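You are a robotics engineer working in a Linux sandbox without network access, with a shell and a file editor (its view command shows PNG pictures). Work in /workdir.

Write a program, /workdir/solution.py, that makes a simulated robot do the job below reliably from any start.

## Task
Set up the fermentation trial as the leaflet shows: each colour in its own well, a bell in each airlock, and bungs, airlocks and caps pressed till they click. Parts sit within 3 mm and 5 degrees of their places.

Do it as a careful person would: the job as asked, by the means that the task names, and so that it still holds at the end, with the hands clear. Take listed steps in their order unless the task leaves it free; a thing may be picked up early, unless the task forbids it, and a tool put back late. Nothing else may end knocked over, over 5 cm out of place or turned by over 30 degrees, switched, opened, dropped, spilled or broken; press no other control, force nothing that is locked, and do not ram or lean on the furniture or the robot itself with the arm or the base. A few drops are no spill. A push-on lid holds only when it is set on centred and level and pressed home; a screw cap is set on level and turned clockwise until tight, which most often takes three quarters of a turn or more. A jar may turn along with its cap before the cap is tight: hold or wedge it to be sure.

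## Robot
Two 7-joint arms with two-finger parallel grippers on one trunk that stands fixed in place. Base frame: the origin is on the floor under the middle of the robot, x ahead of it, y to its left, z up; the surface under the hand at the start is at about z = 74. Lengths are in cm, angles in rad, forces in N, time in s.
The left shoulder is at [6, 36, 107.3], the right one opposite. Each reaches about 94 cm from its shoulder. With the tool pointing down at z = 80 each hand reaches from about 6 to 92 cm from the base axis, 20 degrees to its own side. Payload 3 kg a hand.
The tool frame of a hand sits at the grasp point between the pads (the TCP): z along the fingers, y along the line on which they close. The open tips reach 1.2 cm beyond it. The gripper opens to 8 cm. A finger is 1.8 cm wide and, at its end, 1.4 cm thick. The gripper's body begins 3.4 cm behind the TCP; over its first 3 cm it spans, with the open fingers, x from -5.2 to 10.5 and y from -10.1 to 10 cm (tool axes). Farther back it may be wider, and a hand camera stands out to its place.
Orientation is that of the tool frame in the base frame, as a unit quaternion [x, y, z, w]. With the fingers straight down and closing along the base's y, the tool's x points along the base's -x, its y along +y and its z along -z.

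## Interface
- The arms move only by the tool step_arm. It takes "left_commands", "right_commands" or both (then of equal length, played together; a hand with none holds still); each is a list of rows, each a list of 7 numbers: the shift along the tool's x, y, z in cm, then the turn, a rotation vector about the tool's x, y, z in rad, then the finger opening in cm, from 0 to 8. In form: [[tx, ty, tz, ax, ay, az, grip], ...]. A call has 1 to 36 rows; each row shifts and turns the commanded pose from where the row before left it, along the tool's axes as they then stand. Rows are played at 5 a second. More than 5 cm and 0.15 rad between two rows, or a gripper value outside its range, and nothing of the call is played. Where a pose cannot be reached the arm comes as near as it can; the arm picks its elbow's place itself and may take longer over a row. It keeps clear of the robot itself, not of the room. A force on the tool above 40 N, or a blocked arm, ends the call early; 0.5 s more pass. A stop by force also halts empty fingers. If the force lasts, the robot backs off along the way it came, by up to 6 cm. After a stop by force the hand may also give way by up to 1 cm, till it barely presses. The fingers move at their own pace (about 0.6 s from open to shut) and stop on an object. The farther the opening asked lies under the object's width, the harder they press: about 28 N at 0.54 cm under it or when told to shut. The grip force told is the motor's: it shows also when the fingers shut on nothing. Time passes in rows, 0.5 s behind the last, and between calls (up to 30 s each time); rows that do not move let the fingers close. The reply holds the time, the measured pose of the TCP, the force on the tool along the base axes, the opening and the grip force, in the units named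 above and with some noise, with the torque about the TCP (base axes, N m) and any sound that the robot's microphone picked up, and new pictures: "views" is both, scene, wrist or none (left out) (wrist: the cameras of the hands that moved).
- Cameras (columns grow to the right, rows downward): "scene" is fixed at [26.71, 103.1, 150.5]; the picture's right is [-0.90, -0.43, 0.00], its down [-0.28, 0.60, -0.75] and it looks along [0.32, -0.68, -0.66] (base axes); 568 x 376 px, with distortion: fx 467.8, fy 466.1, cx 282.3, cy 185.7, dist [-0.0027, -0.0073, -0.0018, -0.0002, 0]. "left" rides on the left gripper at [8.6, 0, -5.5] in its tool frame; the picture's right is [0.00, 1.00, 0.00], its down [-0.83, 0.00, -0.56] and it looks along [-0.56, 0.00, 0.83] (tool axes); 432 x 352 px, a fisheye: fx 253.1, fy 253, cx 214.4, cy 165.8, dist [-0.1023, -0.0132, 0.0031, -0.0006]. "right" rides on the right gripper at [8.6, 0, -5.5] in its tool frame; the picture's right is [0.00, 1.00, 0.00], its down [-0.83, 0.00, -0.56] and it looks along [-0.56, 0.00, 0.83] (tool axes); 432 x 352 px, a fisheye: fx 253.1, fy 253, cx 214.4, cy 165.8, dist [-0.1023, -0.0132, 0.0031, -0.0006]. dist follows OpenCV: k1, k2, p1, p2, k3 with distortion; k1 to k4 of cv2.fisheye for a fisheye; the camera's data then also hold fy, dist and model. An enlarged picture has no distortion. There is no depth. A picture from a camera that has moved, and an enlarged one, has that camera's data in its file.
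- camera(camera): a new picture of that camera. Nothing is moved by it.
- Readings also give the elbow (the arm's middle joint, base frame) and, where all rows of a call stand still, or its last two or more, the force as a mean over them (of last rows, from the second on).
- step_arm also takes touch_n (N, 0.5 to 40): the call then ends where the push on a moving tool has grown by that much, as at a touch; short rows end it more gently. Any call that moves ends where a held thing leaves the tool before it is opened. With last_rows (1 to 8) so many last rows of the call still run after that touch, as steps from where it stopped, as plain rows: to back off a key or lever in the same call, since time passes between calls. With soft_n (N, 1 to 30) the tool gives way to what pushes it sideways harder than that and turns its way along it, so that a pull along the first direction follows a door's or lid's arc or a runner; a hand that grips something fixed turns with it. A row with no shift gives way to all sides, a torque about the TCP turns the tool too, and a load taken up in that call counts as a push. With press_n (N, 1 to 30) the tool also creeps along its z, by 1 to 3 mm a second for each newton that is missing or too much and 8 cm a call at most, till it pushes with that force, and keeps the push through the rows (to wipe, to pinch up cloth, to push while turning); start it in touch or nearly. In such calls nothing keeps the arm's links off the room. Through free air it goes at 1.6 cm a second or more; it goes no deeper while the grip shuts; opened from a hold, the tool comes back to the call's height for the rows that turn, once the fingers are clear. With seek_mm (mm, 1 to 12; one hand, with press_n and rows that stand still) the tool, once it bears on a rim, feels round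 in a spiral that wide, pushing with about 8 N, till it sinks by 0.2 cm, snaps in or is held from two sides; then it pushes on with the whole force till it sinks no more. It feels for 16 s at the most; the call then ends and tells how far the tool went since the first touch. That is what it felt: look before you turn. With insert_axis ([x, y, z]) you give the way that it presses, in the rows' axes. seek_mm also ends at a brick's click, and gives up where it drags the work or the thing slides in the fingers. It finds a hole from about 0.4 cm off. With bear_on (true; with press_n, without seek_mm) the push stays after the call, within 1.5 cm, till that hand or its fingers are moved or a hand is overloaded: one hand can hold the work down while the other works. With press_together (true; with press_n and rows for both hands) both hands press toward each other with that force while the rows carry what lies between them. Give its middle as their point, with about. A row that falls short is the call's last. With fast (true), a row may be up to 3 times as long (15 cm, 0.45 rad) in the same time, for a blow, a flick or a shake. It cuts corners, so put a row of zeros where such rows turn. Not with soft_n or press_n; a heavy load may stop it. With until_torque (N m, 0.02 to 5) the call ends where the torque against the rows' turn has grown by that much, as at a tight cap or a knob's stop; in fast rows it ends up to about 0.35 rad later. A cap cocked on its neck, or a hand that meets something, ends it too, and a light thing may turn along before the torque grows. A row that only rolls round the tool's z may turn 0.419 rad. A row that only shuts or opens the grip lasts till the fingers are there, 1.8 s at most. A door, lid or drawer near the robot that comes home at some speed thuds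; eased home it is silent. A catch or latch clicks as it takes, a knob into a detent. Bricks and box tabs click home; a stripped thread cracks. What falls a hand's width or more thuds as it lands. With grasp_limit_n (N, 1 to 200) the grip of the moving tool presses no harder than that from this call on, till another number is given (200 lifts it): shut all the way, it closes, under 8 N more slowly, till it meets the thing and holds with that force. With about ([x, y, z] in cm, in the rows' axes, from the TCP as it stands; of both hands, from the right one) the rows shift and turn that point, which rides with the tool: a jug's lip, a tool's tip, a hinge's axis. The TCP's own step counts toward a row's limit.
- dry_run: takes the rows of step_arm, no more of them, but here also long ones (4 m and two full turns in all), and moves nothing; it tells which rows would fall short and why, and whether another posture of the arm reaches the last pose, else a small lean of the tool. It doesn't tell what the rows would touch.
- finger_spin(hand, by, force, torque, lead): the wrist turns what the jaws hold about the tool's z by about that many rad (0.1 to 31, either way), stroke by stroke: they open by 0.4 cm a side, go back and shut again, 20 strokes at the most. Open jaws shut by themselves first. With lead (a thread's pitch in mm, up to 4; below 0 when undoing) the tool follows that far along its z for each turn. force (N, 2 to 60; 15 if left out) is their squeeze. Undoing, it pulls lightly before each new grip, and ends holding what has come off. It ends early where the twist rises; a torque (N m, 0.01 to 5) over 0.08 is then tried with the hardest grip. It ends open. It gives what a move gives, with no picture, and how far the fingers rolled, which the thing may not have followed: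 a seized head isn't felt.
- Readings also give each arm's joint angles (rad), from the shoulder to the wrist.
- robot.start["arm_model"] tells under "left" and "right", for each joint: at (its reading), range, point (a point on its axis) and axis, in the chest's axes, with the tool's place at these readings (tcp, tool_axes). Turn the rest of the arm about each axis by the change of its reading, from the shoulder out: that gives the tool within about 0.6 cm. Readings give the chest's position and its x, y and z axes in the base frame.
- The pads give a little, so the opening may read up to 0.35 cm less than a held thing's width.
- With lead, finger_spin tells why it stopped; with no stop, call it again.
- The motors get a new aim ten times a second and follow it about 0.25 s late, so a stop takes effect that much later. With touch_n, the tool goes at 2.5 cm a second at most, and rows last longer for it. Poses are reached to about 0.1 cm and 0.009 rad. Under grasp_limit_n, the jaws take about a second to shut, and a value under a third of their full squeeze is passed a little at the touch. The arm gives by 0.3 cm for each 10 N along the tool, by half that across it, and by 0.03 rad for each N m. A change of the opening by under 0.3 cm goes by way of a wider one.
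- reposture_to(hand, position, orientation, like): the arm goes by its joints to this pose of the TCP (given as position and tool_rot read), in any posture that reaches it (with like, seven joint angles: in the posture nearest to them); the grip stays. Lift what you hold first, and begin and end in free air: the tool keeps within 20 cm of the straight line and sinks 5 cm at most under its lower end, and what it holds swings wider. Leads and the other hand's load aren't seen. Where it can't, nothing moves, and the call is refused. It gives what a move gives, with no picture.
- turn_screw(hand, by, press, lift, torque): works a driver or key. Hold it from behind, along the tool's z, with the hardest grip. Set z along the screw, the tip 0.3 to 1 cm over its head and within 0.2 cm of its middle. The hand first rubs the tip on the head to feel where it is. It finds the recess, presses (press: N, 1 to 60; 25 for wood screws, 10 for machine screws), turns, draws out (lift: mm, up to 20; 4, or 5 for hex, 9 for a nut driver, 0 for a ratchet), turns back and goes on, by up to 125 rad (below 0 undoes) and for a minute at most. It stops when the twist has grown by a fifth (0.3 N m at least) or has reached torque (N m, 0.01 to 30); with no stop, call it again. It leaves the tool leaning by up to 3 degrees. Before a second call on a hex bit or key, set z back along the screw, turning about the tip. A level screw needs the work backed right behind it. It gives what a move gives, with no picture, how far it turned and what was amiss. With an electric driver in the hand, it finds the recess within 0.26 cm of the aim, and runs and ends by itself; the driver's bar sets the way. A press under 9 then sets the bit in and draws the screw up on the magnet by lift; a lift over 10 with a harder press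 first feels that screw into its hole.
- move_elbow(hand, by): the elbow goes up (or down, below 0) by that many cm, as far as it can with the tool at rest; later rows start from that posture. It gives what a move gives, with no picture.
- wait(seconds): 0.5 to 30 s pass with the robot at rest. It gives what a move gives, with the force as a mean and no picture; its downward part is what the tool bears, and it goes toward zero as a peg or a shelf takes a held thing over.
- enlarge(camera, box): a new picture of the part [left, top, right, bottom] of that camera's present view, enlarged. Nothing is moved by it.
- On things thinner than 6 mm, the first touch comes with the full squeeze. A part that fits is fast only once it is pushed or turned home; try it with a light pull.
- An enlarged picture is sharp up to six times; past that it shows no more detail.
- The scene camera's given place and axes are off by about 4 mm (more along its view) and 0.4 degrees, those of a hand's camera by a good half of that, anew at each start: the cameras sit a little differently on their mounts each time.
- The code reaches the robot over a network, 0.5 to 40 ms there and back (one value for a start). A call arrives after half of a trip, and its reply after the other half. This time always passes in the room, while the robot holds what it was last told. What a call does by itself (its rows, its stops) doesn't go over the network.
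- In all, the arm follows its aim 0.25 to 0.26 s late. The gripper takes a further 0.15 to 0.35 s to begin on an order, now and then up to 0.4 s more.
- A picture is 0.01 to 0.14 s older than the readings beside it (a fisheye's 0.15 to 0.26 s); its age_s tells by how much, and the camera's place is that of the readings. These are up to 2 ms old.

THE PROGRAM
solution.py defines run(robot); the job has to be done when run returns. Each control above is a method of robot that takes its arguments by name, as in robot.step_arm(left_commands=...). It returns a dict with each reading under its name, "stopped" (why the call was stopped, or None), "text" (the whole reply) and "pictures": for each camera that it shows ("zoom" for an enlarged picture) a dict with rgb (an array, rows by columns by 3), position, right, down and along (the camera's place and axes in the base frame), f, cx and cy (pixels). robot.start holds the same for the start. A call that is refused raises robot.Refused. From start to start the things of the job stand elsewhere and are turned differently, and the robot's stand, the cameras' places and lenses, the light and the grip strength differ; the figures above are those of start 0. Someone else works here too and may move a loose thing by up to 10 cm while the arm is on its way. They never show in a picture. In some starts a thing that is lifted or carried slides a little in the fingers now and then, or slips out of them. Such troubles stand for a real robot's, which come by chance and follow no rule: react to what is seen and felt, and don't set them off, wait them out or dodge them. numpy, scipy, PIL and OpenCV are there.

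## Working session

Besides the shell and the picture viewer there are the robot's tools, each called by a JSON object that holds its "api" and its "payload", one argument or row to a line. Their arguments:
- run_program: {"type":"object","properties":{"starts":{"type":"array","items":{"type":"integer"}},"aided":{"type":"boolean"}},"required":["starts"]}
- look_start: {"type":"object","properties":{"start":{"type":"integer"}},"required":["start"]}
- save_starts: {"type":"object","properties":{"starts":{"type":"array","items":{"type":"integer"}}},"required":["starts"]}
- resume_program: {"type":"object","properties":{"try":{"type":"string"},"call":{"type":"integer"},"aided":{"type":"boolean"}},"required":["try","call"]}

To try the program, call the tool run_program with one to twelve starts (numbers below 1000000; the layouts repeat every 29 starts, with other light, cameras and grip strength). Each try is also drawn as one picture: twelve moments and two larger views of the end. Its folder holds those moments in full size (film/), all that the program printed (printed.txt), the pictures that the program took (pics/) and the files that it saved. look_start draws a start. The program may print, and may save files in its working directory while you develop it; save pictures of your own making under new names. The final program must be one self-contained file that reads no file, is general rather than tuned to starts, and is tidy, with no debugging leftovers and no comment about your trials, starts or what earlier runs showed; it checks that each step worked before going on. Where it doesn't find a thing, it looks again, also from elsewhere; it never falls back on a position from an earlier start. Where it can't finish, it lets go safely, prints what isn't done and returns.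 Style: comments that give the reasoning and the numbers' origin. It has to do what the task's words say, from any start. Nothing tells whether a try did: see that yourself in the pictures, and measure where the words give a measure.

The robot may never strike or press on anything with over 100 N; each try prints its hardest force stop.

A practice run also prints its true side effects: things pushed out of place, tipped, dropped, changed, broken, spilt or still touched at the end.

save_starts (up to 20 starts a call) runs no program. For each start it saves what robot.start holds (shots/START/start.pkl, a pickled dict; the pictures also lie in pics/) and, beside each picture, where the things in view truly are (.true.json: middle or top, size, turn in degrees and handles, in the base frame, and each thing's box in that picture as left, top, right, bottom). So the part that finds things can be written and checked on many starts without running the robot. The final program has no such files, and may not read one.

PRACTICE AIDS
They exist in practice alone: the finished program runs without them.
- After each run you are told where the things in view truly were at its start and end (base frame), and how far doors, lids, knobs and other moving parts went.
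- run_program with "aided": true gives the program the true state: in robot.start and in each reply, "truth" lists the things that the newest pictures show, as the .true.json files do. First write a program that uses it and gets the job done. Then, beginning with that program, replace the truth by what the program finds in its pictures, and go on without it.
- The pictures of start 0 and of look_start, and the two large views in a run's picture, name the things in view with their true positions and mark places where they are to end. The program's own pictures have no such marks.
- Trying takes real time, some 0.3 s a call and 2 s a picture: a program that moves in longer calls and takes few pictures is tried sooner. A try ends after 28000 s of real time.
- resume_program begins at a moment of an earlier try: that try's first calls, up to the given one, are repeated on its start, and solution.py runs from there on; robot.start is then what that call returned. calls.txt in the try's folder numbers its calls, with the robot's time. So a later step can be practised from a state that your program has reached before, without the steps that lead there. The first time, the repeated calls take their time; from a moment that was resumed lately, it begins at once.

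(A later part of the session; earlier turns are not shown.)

```bash
cd /workdir/dev; wc -l src/*; cat src/00_model.py src/40_arm.py
```

```text
  219 src/00_model.py
  109 src/10_vision.py
  246 src/20_find.py
  242 src/30_measure.py
  320 src/40_arm.py
  160 src/50_plan.py
  179 src/55_scene.py
  487 src/60_job.py
 1962 total
"""Sets up the fermentation trial: bottles, neck plate, bungs, airlocks, bells and caps.

The hand cameras survey the table and are calibrated on the block's rings.  Each part is
then measured at close range, picked up, measured again in the fingers together with its
seat, lowered by touch and checked.  Lengths are in cm, forces in N, angles in rad unless
named as degrees; a pose is a 4 x 4 matrix.
"""
import contextlib
import copy
import itertools
import re
from collections import Counter, namedtuple

import cv2
import numpy as np
from scipy import ndimage
from scipy.spatial.transform import Rotation


# ---------------------------------------------------------------- poses

def shift(x=0.0, y=0.0, z=0.0):
    pose = np.eye(4)
    pose[:3, 3] = x, y, z
    return pose


def motion(position, rotation_vector):
    pose = shift(*position)
    pose[:3, :3] = Rotation.from_rotvec(rotation_vector).as_matrix()
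    return pose


def turn(axis, degrees):
    return motion((0, 0, 0), np.radians(degrees) * np.eye(3)["xyz".index(axis)])


def carry(pose, points):
    """Points given in the frame of a pose (or of a stack of poses), in the outer frame."""
    return points @ np.swapaxes(pose[..., :3, :3], -1, -2) + pose[..., None, :3, 3]


def local(pose, points):
    return (points - pose[:3, 3]) @ pose[:3, :3]


def rotation_vector(pose):
    return Rotation.from_matrix(pose[..., :3, :3]).as_rotvec()


def norm(vectors):
    return np.linalg.norm(vectors, axis=-1)


def unit(vectors):
    return vectors / np.maximum(norm(vectors), 1e-9)[..., None]


def dot(a, b):
    return (a * b).sum(-1)


def circle(count):
    angle = np.arange(count) * 2 * np.pi / count
    return np.stack([np.cos(angle), np.sin(angle), np.zeros(count)], 1)


UP = np.array([0.0, 0.0, 1.0])
FINGERS_DOWN = turn("y", 180)


# ---------------------------------------------------------------- the things
# Sizes of the kit are measured in calibrated close-ups.  A thing's frame lies in the
# middle of its underside, z up, x along its length.

TABLE_Z = 74.0  # given with the task

# What a pixel can show.  TINT stands for a part's own colour, CLEAR for see-through plastic.
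WOOD, RED, GREEN, BLUE, YELLOW, PALE, DARK, HIDDEN, TINT, CLEAR = range(10)
COLOUR_NAMES = {RED: "red", GREEN: "green", BLUE: "blue", YELLOW: "yellow"}

# Round parts: (radius, height, material of the face that begins there), bottom to top.
PROFILES = {
    "bottle": [(0, 0, DARK), (2.63, 0, DARK), (2.8, 0.3, DARK), (2.81, 3.38, TINT),
               (2.81, 6.42, DARK), (2.8, 6.6, DARK), (2.55, 7.7, DARK), (1.565, 9.1, DARK),
               (1.565, 11.75, DARK), (0, 11.75, DARK)],
    "bung": [(0, 0, TINT), (1.04, 0, TINT), (1.24, 1.6, TINT), (1.647, 1.6, TINT),
             (1.647, 3.1, TINT), (0, 3.1, TINT)],
    "airlock": [(0, 0, TINT), (0.39, 0, TINT), (0.42, 2.17, CLEAR), (1.67, 2.17, TINT),
                (1.66, 3.35, CLEAR), (1.64, 7.35, CLEAR), (1.37, 7.35, CLEAR), (0, 7.35, CLEAR)],
    "bell": [(0, 0, TINT), (1.12, 0, TINT), (1.12, 2.77, TINT), (1.0, 2.89, TINT), (0, 2.89, TINT)],
    "cap": [(0, 0, TINT), (2.055, 0, TINT), (2.05, 1.27, TINT), (1.92, 1.4, TINT), (0, 1.4, TINT)],
}
PROFILES = {kind: np.array(profile) for kind, profile in PROFILES.items()}
MOUTHS = {"bell": 0.82, "cap": 1.72}       # radius of the opening underneath

WELLS = (-8.5, 0.0, 8.5)       # along the block; the plate's neck holes match them
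PINS = (-14.2, 14.2)
BLOCK_TOP = 3.0
RING = (3.135, 3.785)          # inner and outer radius of the colour ring round a well
PLATE = (15.7, 2.75, 0.8)      # half length, half width, thickness
NECK_HOLE, PIN_HOLE = 2.01, 0.43
STAND_TOP = 1.6
SHEET = turn("x", 60)          # the leaflet leans back by 30 degrees

# A box whose upright edges are rounded; with full rounding it is a cylinder.
Solid = namedtuple("Solid", "pose half rounding")


def box(x, y, z):
    spans = np.array([x, y, z], float)
    return Solid(shift(*spans.mean(1)), np.ptp(spans, axis=1) / 2, 0.0)


def cylinder(radius, bottom, top, x=0.0):
    return box((x - radius, x + radius), (-radius, radius), (bottom, top))._replace(rounding=radius)


def placed(pose, solids):
    return [solid._replace(pose=pose @ solid.pose) for solid in solids]


def distance(solid, points):
    """How far points lie outside a solid (0 inside it)."""
    over = np.abs(local(solid.pose, points)) - solid.half
    side = np.hypot(np.maximum(over[..., 0] + solid.rounding, 0),
                    np.maximum(over[..., 1] + solid.rounding, 0)) - solid.rounding
    return np.hypot(np.maximum(side, 0), np.maximum(over[..., 2], 0))


def blocked(solids, eye, rays, margin, reach=np.inf):
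    """Which rays from the eye pass within margin of a solid before they have gone reach."""
    hit = np.zeros(rays.shape[:-1], bool)
    for solid in solids:
        origin, along = local(solid.pose, eye), rays @ solid.pose[:3, :3] + 1e-9
        first, second = ((side * (solid.half + margin) - origin) / along for side in (-1, 1))
        enter = np.maximum(np.minimum(first, second).max(-1), 0)
        leave = np.minimum(np.maximum(first, second).min(-1), reach)
        crossing = (leave > enter) & ~hit
        steps = np.linspace(enter[crossing], leave[crossing], 9, axis=-1)[..., None]
        hit[crossing] = distance(solid, eye + rays[crossing][:, None] * steps).min(-1) <= margin
    return hit


SOLIDS = {
    "bottle": [cylinder(2.8, 0, 7.6), cylinder(2.2, 7.6, 8.7), cylinder(1.6, 8.7, 11.75)],
    "bung": [cylinder(1.2, 0, 1.6), cylinder(1.65, 1.6, 3.1)],
    "airlock": [cylinder(0.43, 0, 2.2), cylinder(1.65, 2.2, 7.35)],
    "bell": [cylinder(1.12, 0, 2.9)],
    "cap": [cylinder(2.06, 0, 1.4)],
    "plate": [box((-15.7, 15.7), (-2.75, 2.75), (0, 0.8))],
    "stand": [box((-11.8, 11.8), (-3.8, 3.8), (0, STAND_TOP))],
    "block": [box((-16, 16), (-4.4, 4.4), (0, BLOCK_TOP))] + [cylinder(0.8, 3, 11.8, x) for x in PINS],
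    "canopy": [box((0, 130), (-110, 110), (-20, 0))],     # all below a level, as if it were full
    "rack": [box((-9.5, 9.5), (-3.3, 3.3), (0, 0.8)), box((-9.5, 9.5), (-2.1, 2.1), (0, 3.3))],
    # The leaflet's frame lies on its lower edge, y to the back; behind it are its prop and the wall.
    "leaflet": placed(SHEET, [box((-21.3, 21.3), (0, 30.5), (-25, 0))])
    + [box((-90, 90), (20, 40), (0, 80))],
}


class Thing:
    def __init__(self, kind, colour=None, pose=None):
        self.kind, self.colour, self.pose = kind, colour, pose
        self.rings = ()     # of the block: the wells' colours
        self.score = 0.0    # how well it matched the pictures when it was found
        self.examined = False

    def __str__(self):
        return f"{COLOUR_NAMES[self.colour]} {self.kind}" if self.colour else self.kind

    def at(self, pose):
        twin = copy.copy(self)
        twin.pose = pose
        return twin

    def solids(self):
        return placed(self.pose, SOLIDS[self.kind])

    def height(self):
        return max(solid.pose[2, 3] + solid.half[2] for solid in SOLIDS[self.kind])

    def middle(self):
        return (self.pose @ shift(z=self.height() / 2))[:3, 3]

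    def upright(self):
        return self.pose[2, 2] > 0.7

    def lying(self):
        return abs(self.pose[2, 2]) <= 0.7

    def turned(self, rotation):
        """The pose after a turn about its middle, in its own axes."""
        return self.pose @ shift(z=self.height() / 2) @ rotation @ shift(z=-self.height() / 2)


def resting(kind, attitude, heading=0.0):
    """Pose of a round part that rests on the table with its middle over the origin."""
    radius, height, _ = PROFILES[kind].max(0)
    tip, middle = {"upright": (0, height / 2), "lying": (90, radius), "inverted": (180, height / 2)}[attitude]
    return shift(z=TABLE_Z + middle) @ turn("z", heading) @ turn("y", tip) @ shift(z=-height / 2)


# ---------------------------------------------------------------- the hand (tool frame)
# From the task's figures, narrowed where the scene camera shows the hand to be slimmer.

TIP, FINGER_HALF_WIDTH = 1.2, 0.9
HAND_BODY = [box((-3.2, 3.2), (-10.3, 10.3), (-15.5, -3.4)),
             box((-5.4, -3.0), (-3.0, 3.0), (-15.5, -5.0)),     # cable
             box((3.0, 11.7), (-1.8, 1.8), (-12.0, -4.3))]      # camera
CAMERA_PLACE = np.array([8.6, 0.0, -5.5])
CAMERA_SIGHT = np.array([-0.56, 0.0, 0.83])


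def finger_solids(opening):
    pad = opening / 2
    return [box((-wide, wide), (side * pad, side * (pad + thick)), span)
            for side in (-1, 1)
            for wide, thick, span in ((FINGER_HALF_WIDTH, 1.4, (-1.0, TIP)), (1.05, 2.65, (-3.7, -1.0)))]


# ---------------------------------------------------------------- reach and clearance

# Link lengths and joint ranges, from the robot's arm model.
UPPER_ARM, FOREARM, WRIST_OFFSET, WRIST_TO_TCP = 32.66, 39.27, 8.8, 20.7
FOREARM_KINK = np.radians(12.1)       # between the line elbow-wrist and the fifth joint's axis
ELBOW_KINK = np.radians(14.6)         # between the line shoulder-elbow and the third joint's axis
LONGEST = 71.6                        # shoulder to wrist; the arm is quite straight at 71.9
BEND_RANGE, ROLL_RANGE = (-0.576, 3.124), (-3.648, 2.077)      # joints 6 and 7
LINK_RADIUS = 6.0
FORK = 7.0                            # the forearm reaches the wrist this far to its inner side

Posture = namedtuple("Posture", "strain roll wrist elbow inward")


def shoulder(side):
    return np.array([6.0, 36.0 * side, 107.3])


def ramp(value, start, end):
    """0 up to start, growing to 1 at end and infinite beyond."""
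    share = np.maximum((value - start) / (end - start), 0)
    return np.where(share > 1, np.inf, share ** 2)


def postures(side, tools):
    """The easiest posture of the left (side 1) or right (-1) arm for each tool pose.

    Each angle of the last joint fixes the wrist's place, and with it the elbow's.  Strain
    grows near the arm's limits and with an elbow swung aside; it is infinite out of reach.
    """
    roll = np.linspace(ROLL_RANGE[0] + 0.1, ROLL_RANGE[1] - 0.1, 111)[:, None]
    x, y, z, tcp = (tools[:, None, :3, i] for i in range(4))
    offset = -np.cos(roll) * x - side * np.sin(roll) * y
    wrist = tcp - WRIST_TO_TCP * z - WRIST_OFFSET * offset
    line = wrist - shoulder(side)
    length, line = norm(line), unit(line)
    spread = np.arccos(np.clip((FOREARM ** 2 + length ** 2 - UPPER_ARM ** 2) / (2 * FOREARM * length), -1, 1))
    ratio = np.cos(spread + FOREARM_KINK) / np.hypot(dot(z, line), dot(offset, line))
    bend = np.arctan2(dot(offset, line), dot(z, line)) - np.arccos(np.clip(ratio, -1, 1))
    axis = np.cos(bend)[..., None] * z + np.sin(bend)[..., None] * offset
    raised = unit(line * dot(axis, line)[..., None] - axis)
    swing = np.arccos(np.clip(dot(raised, unit(UP - line * line[..., 2:])), -1, 1))
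    strain = (np.where(ratio > 1, np.inf, 0) + 3 * ramp(swing, 0, 1.1) + 2 * ramp(length, 67, LONGEST)
              + ramp(-length, -36, -26) + 2 * ramp(-bend, -0.5, -BEND_RANGE[0] - 0.15)
              + ramp(np.abs(roll[:, 0] - np.mean(ROLL_RANGE)), 2.3, 2.8))
    elbow = wrist + FOREARM * (np.sin(spread)[..., None] * raised - np.cos(spread)[..., None] * line)
    best = np.arange(len(tools)), strain.argmin(1)
    return Posture(strain[best], roll[best[1], 0], wrist[best], elbow[best], side * np.cross(z, offset)[best])


def surface(solids, spacing):
    """Points spread over the faces of solids."""
    clouds = []
    for solid in solids:
        axes = [np.linspace(-1, 1, int(np.ceil(2 * half / spacing)) + 1) for half in solid.half]
        grid = np.stack(np.meshgrid(*axes), -1).reshape(-1, 3)
        points = grid[np.abs(grid).max(1) == 1] * solid.half
        if solid.rounding:
            points[:, :2] = unit(points[:, :2]) * np.minimum(norm(points[:, :2]), solid.rounding)[:, None]
        clouds.append(carry(solid.pose, points))
    return np.vstack(clouds)


BODY_POINTS = surface(HAND_BODY, 1.4)
AMPLE = 4.0     # room beyond this is of no interest
LEEWAY = 1.8    # room for a moving hand, which lags behind its aim


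def clearance(points, things):
    """Least distance to the things, up to AMPLE, for each of a stack of point clouds."""
    centres = points.mean(1)
    radii = norm(points - centres[:, None]).max(1)
    room = np.full(len(points), AMPLE)
    for solid in (solid for thing in things for solid in thing.solids()):
        near = distance(solid, centres) < radii + room
        if near.any():
            room[near] = np.minimum(room[near], distance(solid, points[near]).min(1))
    return room


def arm_clearance(tools, posture, things):
    """Room around the hand's body, the wrist and the forearm."""
    body = carry(tools, BODY_POINTS)
    flange = carry(tools, np.array([[0, 0, -17.0], [0, 0, -WRIST_TO_TCP - 2]]))
    forearm = np.linspace(posture.wrist, posture.elbow, 10, axis=1)
    links = np.concatenate([flange, forearm, forearm[:, :6] + FORK * posture.inward[:, None]], 1)
    room = np.minimum(body[..., 2].min(1), links[..., 2].min(1) - LINK_RADIUS) - TABLE_Z
    for solid in (solid for thing in things for solid in thing.solids()):
        room = np.minimum(room, distance(solid, links).min(1) - LINK_RADIUS)
    return np.minimum(room, clearance(body, things))


def swing_and_twist(tool):
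    """A tool's orientation as a lean of its axis (rotation vector) after a turn about the vertical."""
    axis = np.cross(-UP, tool[:3, 2])
    swing = unit(axis) * np.arctan2(norm(axis), -tool[2, 2])
    rest = motion((0, 0, 0), -swing) @ tool @ FINGERS_DOWN
    return swing, np.degrees(np.arctan2(rest[1, 0], rest[0, 0]))


def crossings(side, start, end):
    """Paths from over start to over end, the low and direct ones first."""
    (swing_a, twist_a), (swing_b, twist_b) = swing_and_twist(start), swing_and_twist(end)
    short = (twist_b - twist_a + 180) % 360 - 180
    a, b = start[:3, 3], end[:3, 3]
    inward = unit(np.array([35, 25 * side, 0]) - (a + b) / 2 * [1, 1, 0])
    for bulge, rise in sorted(itertools.product((0, 10, 22), (0, 3, 6, 9, 13, 17, 22, 28)), key=sum):
        over_a, over_b = (np.r_[point[:2], max(point[2], min(a[2], b[2]) + rise)] for point in (a, b))
        for twist in (short, short - 360 * np.sign(short)):
            count = int(max(norm(over_b - over_a) / 3, abs(twist) / 8, norm(swing_b - swing_a) / 0.13, bulge)) + 2
            path = []
            for share in np.linspace(0, 1, count):
                place = over_a + share * (over_b - over_a) + inward * bulge * np.sin(np.pi * share)
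                path.append(motion(place, swing_a + share * (swing_b - swing_a))
                            @ turn("z", twist_a + share * twist) @ FINGERS_DOWN)
            yield np.array(path)


# ---------------------------------------------------------------- moving an arm

class Trouble(Exception):
    """A step went wrong; the job gets the hands clear and makes another attempt."""


class Changed(Trouble):
    """The table is no longer as it was last seen, so the job looks it over first."""


class Arm:
    def __init__(self, robot, name, sounds):
        self.robot, self.name, self.sounds = robot, name, sounds
        self.side = 1 if name == "left" else -1
        self.hub = shift(48, 25 * self.side, 108) @ FINGERS_DOWN       # open space before the shoulder
        self.camera = Camera()
        self.grip = 8.0
        self.held = None        # the held thing, its pose in the tool frame
        self.grasp = None       # how it was taken
        self._read(robot.start)
        self.first_view = self._view(robot.start["pictures"][name])
        # Rows add to the commanded pose, which the hand misses by some 0.05 cm and 0.004 rad,
        # anew in each call.  So that pose is estimated over several calls; doubt is the
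        # variance of its place and turn in units of one such miss.
        self.command, self.doubt = self.tool, np.ones(2)

    def _read(self, reply):
        self.reply = reply
        self.tool = motion(reply[f"{self.name}_position"],
                           Rotation.from_quat(reply[f"{self.name}_tool_rot"]).as_rotvec())
        self.opening = reply[f"{self.name}_opening"]
        self.joints = reply[f"{self.name}_joint angles"]
        self.roll = self.joints[6]

    def _call(self, control, **arguments):
        try:
            reply = getattr(self.robot, control)(**arguments)
        except self.robot.Refused as refusal:
            raise Trouble(f"{control} was refused: {refusal}") from refusal
        self.sounds.update(re.findall(r"\w+", reply.get("heard") or ""))
        return reply

    def _view(self, picture):
        load = placed(self.tool, self.held.solids()) if self.held else []
        return View(picture, self.camera, self.tool, self.opening, load)

    def play(self, poses, pace=4.8, **options):
        """Go through the poses at pace cm a row; returns why the arm stopped early, or None."""
        rows, last = [], self.command
        for pose in poses:
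            spin = rotation_vector(np.linalg.inv(last) @ pose)
            way = pose[:3, 3] - last[:3, 3]
            count = max(1, int(np.ceil(max(norm(way) / pace, norm(spin) / 0.145))))
            for _ in range(count):
                row = np.r_[way @ last[:3, :3], spin] / count
                last = last @ motion(row[:3], row[3:])
                rows.append((row, last))
        for first in range(0, len(rows), 36):
            batch = rows[first:first + 36]
            commands = {f"{self.name}_commands": [[*map(float, row), float(self.grip)] for row, _ in batch]}
            self._read(self._call("step_arm", views="none", **commands, **options))
            self._track(batch[-1][1], bool(self.reply["stopped"]) or "press_n" in options)
            if self.reply["stopped"]:
                return self.reply["stopped"]
        return None

    def _track(self, aimed, interrupted):
        travel = norm(aimed[:3, 3] - self.command[:3, 3])
        self.doubt = self.doubt + [0.05 + self.doubt[1] * (travel / 12) ** 2, 0.05]
        miss = np.linalg.inv(aimed) @ self.tool
        if interrupted or norm(miss[:3, 3]) > 0.5 or norm(rotation_vector(miss)) > 0.03:
            # Under load the hand gives, so only the next reading in free air can be trusted.
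            self.command, self.doubt = self.tool, np.full(2, 30.0)
            return
        gain = self.doubt / (self.doubt + 1)
        self.command = aimed @ motion(gain[0] * miss[:3, 3], gain[1] * rotation_vector(miss))
        self.doubt = gain

    def move(self, *poses, **options):
        """A move that nothing should stop."""
        stopped = self.play(poses, **options)
        if stopped or norm(self.tool[:3, 3] - poses[-1][:3, 3]) > 1.0:
            raise Trouble(f"the {self.name} arm stopped short")

    def rise(self, height):
        return self.play([shift(z=height) @ self.command], pace=1.5)

    def withdraw(self):
        """Rise a little, and come in from the edge of the reach, where no route can begin."""
        if self.tool[2, 3] < self.hub[2, 3] - 7:
            self.rise(5)
        if np.isinf(postures(self.side, self.command[None]).strain[0]):
            self.play([shift(*6 * unit((self.hub - self.command)[:3, 3])) @ self.command], touch_n=4)

        self.grip = min(opening, 8.0)
        self.play([self.command])

    def holding(self):
        """Whether the part is still between the fingers."""
        return self.opening > self.grasp.width - 0.9

    def load(self):
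        """The held part in the base frame."""
        return self.held.at(self.tool @ self.held.pose)

    def push(self, forces):
        """Push down with each force in turn until something clicks; returns whether it did.

        A push pins the bottle to its well, and the hand's slightest sway then levers at the
        bung.  So the forces grow in small steps, at a pace that overshoots them by only 3 N.
        """
        snaps = self.sounds["snap"]
        for force in forces:
            # The hand gives by up to 0.09 cm for each newton.
            self.play([shift(z=-1.2 - 0.1 * force) @ self.command], pace=0.1, touch_n=force)
            if self.sounds["snap"] > snaps or (self.held and not self.holding()):
                break
        return self.sounds["snap"] > snaps

    def outline(self):
        """Points on the fingers and on what they hold, in the tool frame."""
        return surface(finger_solids(max(self.grip, self.opening)) + (self.held.solids() if self.held else []), 1.2)

    def route(self, target, things):
        """Poses from over the hand to over the target that keep clear of the things; or None."""
        outline, tight = self.outline(), []
        for path in crossings(self.side, self.command, target):
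            points = carry(path, outline)
            if points[..., 2].min() < TABLE_Z + 2.5:
                continue
            posture = postures(self.side, path)
            # The last joint has less than a full turn, so only one way round may be open.
            if np.isinf(posture.strain).any() or np.abs(np.diff(np.r_[self.roll, posture.roll])).max() > 1.0:
                continue
            room = np.minimum(clearance(points, things), arm_clearance(path, posture, things))
            if room.min() > LEEWAY:
                return list(path)
            # A grasp may leave less room than that, but near its stops the arm keeps to its path.
            from_ends = norm(path[:, None, :3, 3] - path[[0, -1], :3, 3]).min(1)
            spare = (room - np.minimum(0.6 + 0.15 * from_ends, LEEWAY)).min()
            if spare > 0:
                tight.append((spare, list(path)))
        return max(tight, key=lambda way: way[0])[1] if tight else None

    def travel(self, target, things, grip=None):
        """Go to the target, by way of the hub if there is no direct route."""
        path = self.route(target, things)
        if path is None and all(norm((pose - self.hub)[:3, 3]) > 1 for pose in (self.command, target)):
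            self.travel(self.hub, things)
            path = self.route(target, things)
        if path is None:
            raise Trouble(f"the {self.name} arm has no clear way")
        self.move(path[0], *path)       # a pause at the corner, which the lagging arm would cut
        self.raise_elbow()
        if path[-1][2, 3] > target[2, 3] + 0.01:
            self.move(target)
        if grip is not None and abs(grip - self.grip) > 0.05:
            self.set_grip(grip)

    def raise_elbow(self):
        """Left alone, the elbow drifts aside from move to move until the shoulder winds up."""
        if abs(self.joints[2]) < 0.45:      # from here the tool strays under 2 cm on the way back
            return
        posture = postures(self.side, self.command[None])
        wrist, elbow = (point[0] - shoulder(self.side) for point in (posture.wrist, posture.elbow))
        ahead = unit(wrist * [1, 1, 0])
        # With the elbow on top the third joint is at 0 and the first points at the wrist.
        like = [-self.side * np.arctan2(ahead[1], ahead[0]), np.arctan2(dot(elbow, ahead), elbow[2]) - ELBOW_KINK,
                0.0, *self.joints[3:6], posture.roll[0]]
        with contextlib.suppress(Trouble):      # if refused, the posture stays as it is
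            self._read(self._call(
                "reposture_to", hand=self.name, position=self.command[:3, 3].tolist(), like=[*map(float, like)],
                orientation=Rotation.from_matrix(self.command[:3, :3]).as_quat().tolist()))
            self._track(self.command, False)

    def settle(self):
        """Pictures are up to 0.26 s old and the arm creeps for a second after a move."""
        self._read(self._call("wait", seconds=1.0))

    def look(self):
        return self._view(self._call("camera", camera=self.name)["pictures"][self.name])

    def view_from(self, tool):
        """What the camera would have in sight with the hand there."""
        view = copy.copy(self.first_view)
        view.mount = tool @ np.linalg.inv(view.tool) @ view.mount
        view.hand = placed(tool, finger_solids(self.opening) + HAND_BODY[:1])
        return view

    def zoom(self, points, margin):
        """An enlarged picture of the square around the points, with margin cm to spare."""
        view = self.view_from(self.tool)
        pixels = view.project(points)
        low, high = pixels.min(0), pixels.max(0)
        size = (high - low).max() + 2 * margin * view.scale(points.mean(0))
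        size = np.clip(size, 72, 330)      # 72 px is the sharp limit, six times
        corner = np.clip((low + high - size) / 2, 0, view.size - size)
        area = [int(n) for n in (*corner, *(corner + size))]
        return self._view(self._call("enlarge", camera=self.name, box=area)["pictures"]["zoom"])
```

```bash
cd /workdir/dev; cat src/50_plan.py src/55_scene.py
```

```text
# ---------------------------------------------------------------- choosing grasps

# How each part goes in: what it sits on, the height of its seat over that thing's frame, how
# far above the seat it can first touch, the push at which it is felt to have arrived, and the
# further pushes until it clicks.  Bungs and airlocks click at about 6 N, caps at 11 to 16 N.
Joint = namedtuple("Joint", "base height entry touch pushes")
JOINTS = {
    "bottle": Joint("block", 0.8, 2.2, 4, ()),
    "plate": Joint("block", 9.8, 2.75, 7, ()),
    "bung": Joint("bottle", 10.15, 1.6, 5, (7, 11, 16)),
    "airlock": Joint("bung", 0.93, 2.17, 4, (6, 9, 13)),
    "bell": Joint("airlock", 3.55, 3.8, 2.5, ()),
    "cap": Joint("airlock", 6.6, 0.8, 6, (11, 14, 17, 21)),
}

# Where the fingers take a round part: its width there, the middle of that stretch, and the
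# lowest height that they may reach without touching what the part goes into.
Handle = namedtuple("Handle", "width middle lowest")
HANDLES = {
    "bottle": Handle(3.13, 10.5, 9.6),
    "bung": Handle(3.29, 2.35, 1.65),
    "airlock": Handle(3.28, 5.2, 4.8),
    "bell": Handle(2.24, 1.45, 1.65),
    "cap": Handle(4.1, 0.7, 0.27),
}

# pose: the tool in the part's frame; final: the part can be seated with this grasp.
Grasp = namedtuple("Grasp", "pose width opening cost final")
Move = namedtuple("Move", "cost arm grasp tool roll")
HOVER = 7.0     # from this far above a grasp the part is in the middle of the picture


def finger_reach(tilt):
    """How far below the TCP the fingers end when the tool is tilted about its closing line."""
    return TIP * np.cos(np.radians(tilt)) + FINGER_HALF_WIDTH * abs(np.sin(np.radians(tilt)))


def leaning(height, tilt, short=0.0):
    """A tool pose on a part's axis, or short of it.  A positive tilt raises the camera's side."""
    return shift(x=np.sign(tilt) * short, z=height) @ turn("y", tilt) @ FINGERS_DOWN


def plate_grasps(plate):
    # On its stand the thin plate can be gripped over its whole edge.
    lowest = 0.08 if plate.pose[2, 3] > TABLE_Z + 0.5 else 0.24
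    grasps = [Grasp(leaning(lowest + finger_reach(tilt), tilt), 5.5, 7.3, (tilt / 15) ** 2, True) for tilt in (0, 10, 20)]
    # With a finger in a neck hole the hand can lean outwards and stays narrow across the
    # plate; that serves to fetch it from afar or from beside the block.
    for x, width, cost in ((4.25, 4.5, 1.0), (13.1, 5.2, 3.5)):
        for side, tilt in itertools.product((-1, 1), range(-20, 46, 5)):
            pose = shift(x=side * x) @ turn("z", 90) @ leaning(lowest + finger_reach(tilt), tilt, abs(tilt) / 120)
            grasps.append(Grasp(pose, width, width + 2.0, cost + (tilt / 25) ** 2, False))
    return grasps


def grasps_of(part):
    """Tilting outwards and gripping with the very tips both add reach."""
    if part.kind == "plate":
        return plate_grasps(part)
    width, middle, lowest = HANDLES[part.kind]
    # A part that lies on the table is also too low for the fingers to reach past its axis.
    # With the camera's side lowered, the picture tells less about depth.
    grasps = [Grasp(leaning(lowest + finger_reach(tilt), tilt, short), width, width + 1.7,
                    (tilt / 30) ** 2 + 0.4 * (tilt < 0) + 3 * short, True)
              for tilt in range(-70, 71, 5) for short, least in ((0, 0), (0.45, 25), (0.85, 50)) if abs(tilt) >= least]
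    if not part.upright():      # these serve to turn it over on the table, so they reach down to neither end
        for side, tilt, short in itertools.product((-1, 1), range(45, 151, 15), (0, 0.55)):
            reach = 0.25 + finger_reach(min(tilt, 180 - tilt))
            height = min(middle, part.height() - reach) if tilt > 90 else max(middle, reach * (tilt < 75))
            cost = 1 + ((tilt - 90) / 40) ** 2 + short
            grasps.append(Grasp(leaning(height, side * tilt, short), width, width + 1.7, cost, False))
    return grasps


def side_grasps(part):
    """Grasps for a seated bung or airlock from beside what it carries; they pass a cap on the way down."""
    height = {"bung": 2.5, "airlock": 4.3}[part.kind]
    return [Grasp(leaning(height, tilt, 0.85), HANDLES[part.kind].width, 5.8, 0, True) for tilt in (70, 75, 80, 90)]


def spins_of(part):
    """The turns about its own axis that leave a part as it is."""
    angles = np.radians(np.arange(0, 360, 180 if part.kind == "plate" else 6))
    return np.array([motion((0, 0, 0), angle * UP) for angle in angles])


def crowding(room, least):
    return np.where(room < least, np.inf, 1.5 / np.maximum(room, least) - 1.5 / AMPLE)


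def rate_tools(arm, part, grasp, tools, things, straddled=()):
    """Cost of having the hand at each tool pose on the part, and the last joint's angle there."""
    posture = postures(arm.side, tools)
    cost = posture.strain + 0.3 * postures(arm.side, shift(z=HOVER) @ tools).strain
    fingers = carry(tools, surface(finger_solids(grasp.opening), 0.9))
    cost[fingers[..., 2].min(1) < TABLE_Z + 0.15] = np.inf      # the hand misses its aim by 0.1 cm
    open_ = np.isfinite(cost)
    if open_.any():
        reachable = Posture(*(values[open_] for values in posture))
        # The least room allows for places known to 0.3 cm and for the spacing of the points.
        cost[open_] += crowding(arm_clearance(tools[open_], reachable, things + [part]), 0.8)
        beside = [thing for thing in things if thing not in straddled and (thing.kind, part.kind) != ("stand", "plate")]
        cost[open_] += 0.5 * crowding(clearance(fingers[open_], beside), 0.45)
    return cost, posture.roll


def best_move(arm, part, grasp, things, straddled=(), roll=None):
    """The best way round for this grasp on the part, or None; roll is the joint angle to stay near."""
    tools = part.pose @ spins_of(part) @ grasp.pose
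    cost, rolls = rate_tools(arm, part, grasp, tools, things, straddled)
    cost += 0.12 * np.abs(rolls - (arm.roll if roll is None else roll))
    best = cost.argmin()
    return Move(cost[best], arm, grasp, tools[best], rolls[best]) if np.isfinite(cost[best]) else None


def possible_picks(arms, part, things, final_only=False):
    """Ways to pick the part up, the best first; those far worse than an arm's best are left out."""
    grasps = sorted((grasp for grasp in grasps_of(part) if grasp.final or not final_only), key=lambda grasp: grasp.cost)
    picks = []
    for arm in arms:
        best = np.inf
        for grasp in grasps:
            move = grasp.cost < best + (2.5 if part.upright() else 8) and best_move(arm, part, grasp, things)
            if move:
                picks.append(move._replace(cost=move.cost + grasp.cost))
                best = min(best, picks[-1].cost)
    return sorted(picks, key=lambda move: move.cost)


def best_transfer(picks, put_for):
    """The best pick for which put_for finds a move to put the part down, with the cost of both."""
    best = None
    for pick in picks:
        if best and pick.cost > best.cost:
            break
        put = put_for(pick)
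        if put and not (best and best.cost < pick.cost + put.cost):
            best = pick._replace(cost=pick.cost + put.cost)
    return best


def free_places(part, things, table):
    """Poses in which the part could rest on open table within easy reach, the best first."""
    if part.kind == "plate":
        rests = [shift(z=TABLE_Z) @ turn("z", heading) for heading in range(0, 180, 30)]
    else:
        # An airlock stands on its thin stem, so a fallen one is not stood up again.
        stand = part.upright() or (part.lying() and part.kind != "airlock")
        rests = [resting(part.kind, "upright")] * bool(stand)
        if not part.upright():
            rests += [resting(part.kind, "lying", heading) for heading in range(0, 360, 45)]
    poses = np.array([shift(x, y) @ rest for x in range(34, 70, 4) for y in range(-44, 45, 4) for rest in rests])
    points = carry(poses, surface(SOLIDS[part.kind], 2.0))
    # Room is measured out to 12 cm, which is what the hand needs all round.
    room = np.min([distance(solid, points).min(1) for thing in things for solid in thing.solids()], 0)
    room = np.minimum(room, table.inside(points).min(1) - 2)
    merit = np.minimum(room, 12) - 0.12 * norm(poses[:, :2, 3] - [52, 0])
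    return [part.at(poses[i]) for i in np.argsort(-merit) if room[i] > 3.5]


# ---------------------------------------------------------------- what is where

# A slot is a kind of part and the well that it belongs to; STEPS lists them in the leaflet's
# order.  The middle well comes first, while the hand still has room on both sides of it.
STEPS = [[(kind, well) for well in ((1,) if kind == "plate" else (1, 0, 2))] for kind in JOINTS]
SLOTS = [slot for step in STEPS for slot in step]


class Scene:
    """What is known about the table, and the plans that follow from it."""

    def __init__(self, arms):
        self.arms = arms
        self.table = self.block = None
        self.fixtures = {}      # by kind: things that only have to be kept clear of
        self.loose = []         # parts on the table
        self.seated = {}        # parts in place, by slot
        self.complete = False   # whether the loose parts have been looked for

    def things(self, *but):
        every = [self.block, *self.fixtures.values(), *self.loose, *self.seated.values()]
        return [thing for thing in every if thing and thing not in but]

    def ceiling(self):
        """The level that the tallest loose part reaches, wherever it may have been put meanwhile."""
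        tops = [surface(part.solids(), 5.0)[:, 2].max() for part in self.loose]
        return max(tops + [TABLE_Z if self.complete else TABLE_Z + Thing("bottle").height()])

    def obstacles(self):
        return self.things() + [Thing("canopy", pose=shift(z=self.ceiling() - 0.8))]

    def hiding(self, thing):
        """What can hide a thing; an airlock's clear cup hides nothing of the bell in it."""
        return [other for other in self.things(thing) if (thing.kind, other.kind) != ("bell", "airlock")]

    def suits(self, part, slot):
        return part.kind == slot[0] and (part.kind in ("plate", "bell") or part.colour == self.block.rings[slot[1]])

    def slot_of(self, part):
        return next(slot for slot in SLOTS if slot not in self.seated and self.suits(part, slot))

    def name(self, slot):
        kind, well = slot
        if kind == "plate" or not self.block:
            return f"the {kind}"
        return f"the {kind} of the {COLOUR_NAMES[self.block.rings[well]]} well"

    def base_of(self, slot):
        return self.seated.get((JOINTS[slot[0]].base, slot[1]), self.block)

    def goal(self, slot):
        """The part of this slot as it will sit, built up from what is already there."""
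        kind, well = slot
        joint = JOINTS[kind]
        if joint.base == "block":
            origin = (self.block.pose @ shift(x=WELLS[well]))[:3, 3]
        else:
            below = (joint.base, well)
            origin = (self.seated.get(below) or self.goal(below)).pose[:3, 3]
        heading = np.degrees(np.arctan2(self.block.pose[1, 0], self.block.pose[0, 0]))
        colour = {"plate": None, "bell": YELLOW}.get(kind, self.block.rings[well])
        return Thing(kind, colour, shift(*origin) @ shift(z=joint.height) @ turn("z", heading))

    # ------------------------------------------------------------ finding

    def sharpen(self, thing, views):
        """Improve on the rough place of a big thing that rests level."""
        fit = Fit(thing, views, [0.6, 0.6, 0, 0, 0, 0.03], self.things(thing))
        thing.score = fit.support
        if fit.support > 0.4:
            thing.pose = fit.pose
        return fit.support > 0.4

    def locate_block(self, views):
        """Find the block, or follow it and all that it carries if it has been moved."""
        before = self.block and self.block.pose
        if self.block and self.sharpen(self.block, views):
            found = self.block
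        else:
            found = find_block(views, self.table)
            if not found:
                raise Changed("the block is not in sight")
            self.block = self.block or found
            self.block.pose = found.pose if found.rings == self.block.rings else found.pose @ turn("z", 180)
            self.sharpen(self.block, views)
        for part in self.seated.values():
            part.pose = self.block.pose @ np.linalg.inv(before) @ part.pose

    def count(self, part):
        """How many parts like this one are accounted for."""
        every = self.things() + [arm.held for arm in self.arms if arm.held]
        return sum((other.kind, other.colour) == (part.kind, part.colour) for other in every)

    def locate_big_things(self, views):
        self.loose, self.complete = [], False
        self.locate_block(views)
        if not self.count(Thing("plate")):
            plate = find_plate(views, [self.block, *self.seated.values()], self.table)
            if plate:
                self.sharpen(plate, views)
                self.loose.append(plate)
                if "stand" not in self.fixtures and plate.pose[2, 3] > TABLE_Z + STAND_TOP / 2:
                    self.fixtures["stand"] = Thing("stand", pose=shift(z=-STAND_TOP) @ plate.pose)
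        for kind, find in (("leaflet", find_leaflet), ("rack", find_rack)):
            thing = find(views, self.things(self.fixtures.get(kind), self.fixtures.get("rack")), self.table)
            if thing:
                self.fixtures[kind] = thing
                self.sharpen(thing, views)

    def admit(self, parts):
        """Take in those of the parts that are still missing."""
        for part in parts:
            if self.count(part) < (3 if part.kind == "bell" else 1) and all(
                    norm(part.middle() - other.middle()) > 2 for other in self.loose):
                self.loose.append(part)

    def locate(self, views):
        """Find anew all that is neither seated nor held; the big things first, as they hide the small."""
        before, vague = self.loose, []
        self.locate_big_things(views)
        for _ in range(2):      # a part that touches another shows once that one is known
            if len(self.loose) + len(self.seated) + sum(bool(arm.held) for arm in self.arms) < len(SLOTS):
                found = find_parts(views, self.things(), self.table)
                self.admit(part for part in found if part.score > 0.45)
                vague += found
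        # A part that does not show clearly is first taken to be where the last survey saw it.
        self.admit(before + vague)
        self.complete = True

    # ------------------------------------------------------------ planning

    def at_turn_of(self, slot, part):
        """The other things as they will stand when the slot's turn has come."""
        earlier = [other for step in STEPS[:list(JOINTS).index(slot[0])] for other in step if other not in self.seated]
        gone = [part] + [loose for loose in self.loose if any(self.suits(loose, other) for other in earlier)]
        return self.things(*gone) + [self.goal(other) for other in earlier]

    def release_pose(self, slot, grasp):
        """Where the part is let go: in its seat, but a bell with the fingers just over the airlock's rim."""
        goal = self.goal(slot)
        if goal.kind == "bell":
            lowest = carry(grasp.pose, surface(finger_solids(grasp.width), 2.0))[:, 2].min()
            goal.pose = shift(z=JOINTS["bell"].entry + 0.15 - lowest) @ goal.pose
        return goal

    def seat_move(self, arm, slot, grasp, things, roll=None):
        """Where the hand has to be to seat a part with this grasp; None if it cannot be."""
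        goal = self.release_pose(slot, grasp)
        below = [thing for thing in things if thing.kind in PROFILES and goal.kind != "plate"
                 and norm((thing.pose - goal.pose)[:2, 3]) < 1]
        return best_move(arm, goal, grasp, things, below, roll) if grasp.final else None

    def transfer(self, part, slot, things):
        """The best pick from which the part can be seated directly, or None."""
        return best_transfer(possible_picks(self.arms, part, things, final_only=True),
                             lambda pick: self.seat_move(pick.arm, slot, pick.grasp, things, pick.roll))

    def stand_up(self, part, things):
        """The best pick from which a lying part can be stood up on the spot, or None."""
        if not part.lying() or part.kind == "airlock":
            return None
        goal = part.at(shift(*part.middle()[:2], 0.3) @ resting(part.kind, "upright"))
        return best_transfer(possible_picks(self.arms, part, things),
                             lambda pick: best_move(pick.arm, goal, pick.grasp, things, roll=pick.roll))

    def relay(self, part, picks, slot, lift=0.0):
        """A pick and a free place by way of which the part can reach its slot, or None."""
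        things, plans = self.things(part), []
        for count, rest in enumerate(free_places(part, things, self.table)[:80]):
            if len(plans) > 4:
                break
            goal = rest.at(shift(z=lift) @ rest.pose)
            there = best_transfer(picks, lambda pick: best_move(pick.arm, goal, pick.grasp, things, roll=pick.roll))
            onward = there and (self.transfer(rest, slot, self.at_turn_of(slot, part)) or self.stand_up(rest, things))
            if onward:
                plans.append((there.cost + onward.cost + 0.05 * count, there, rest))
        return min(plans, key=lambda plan: plan[0])[1:] if plans else None
```

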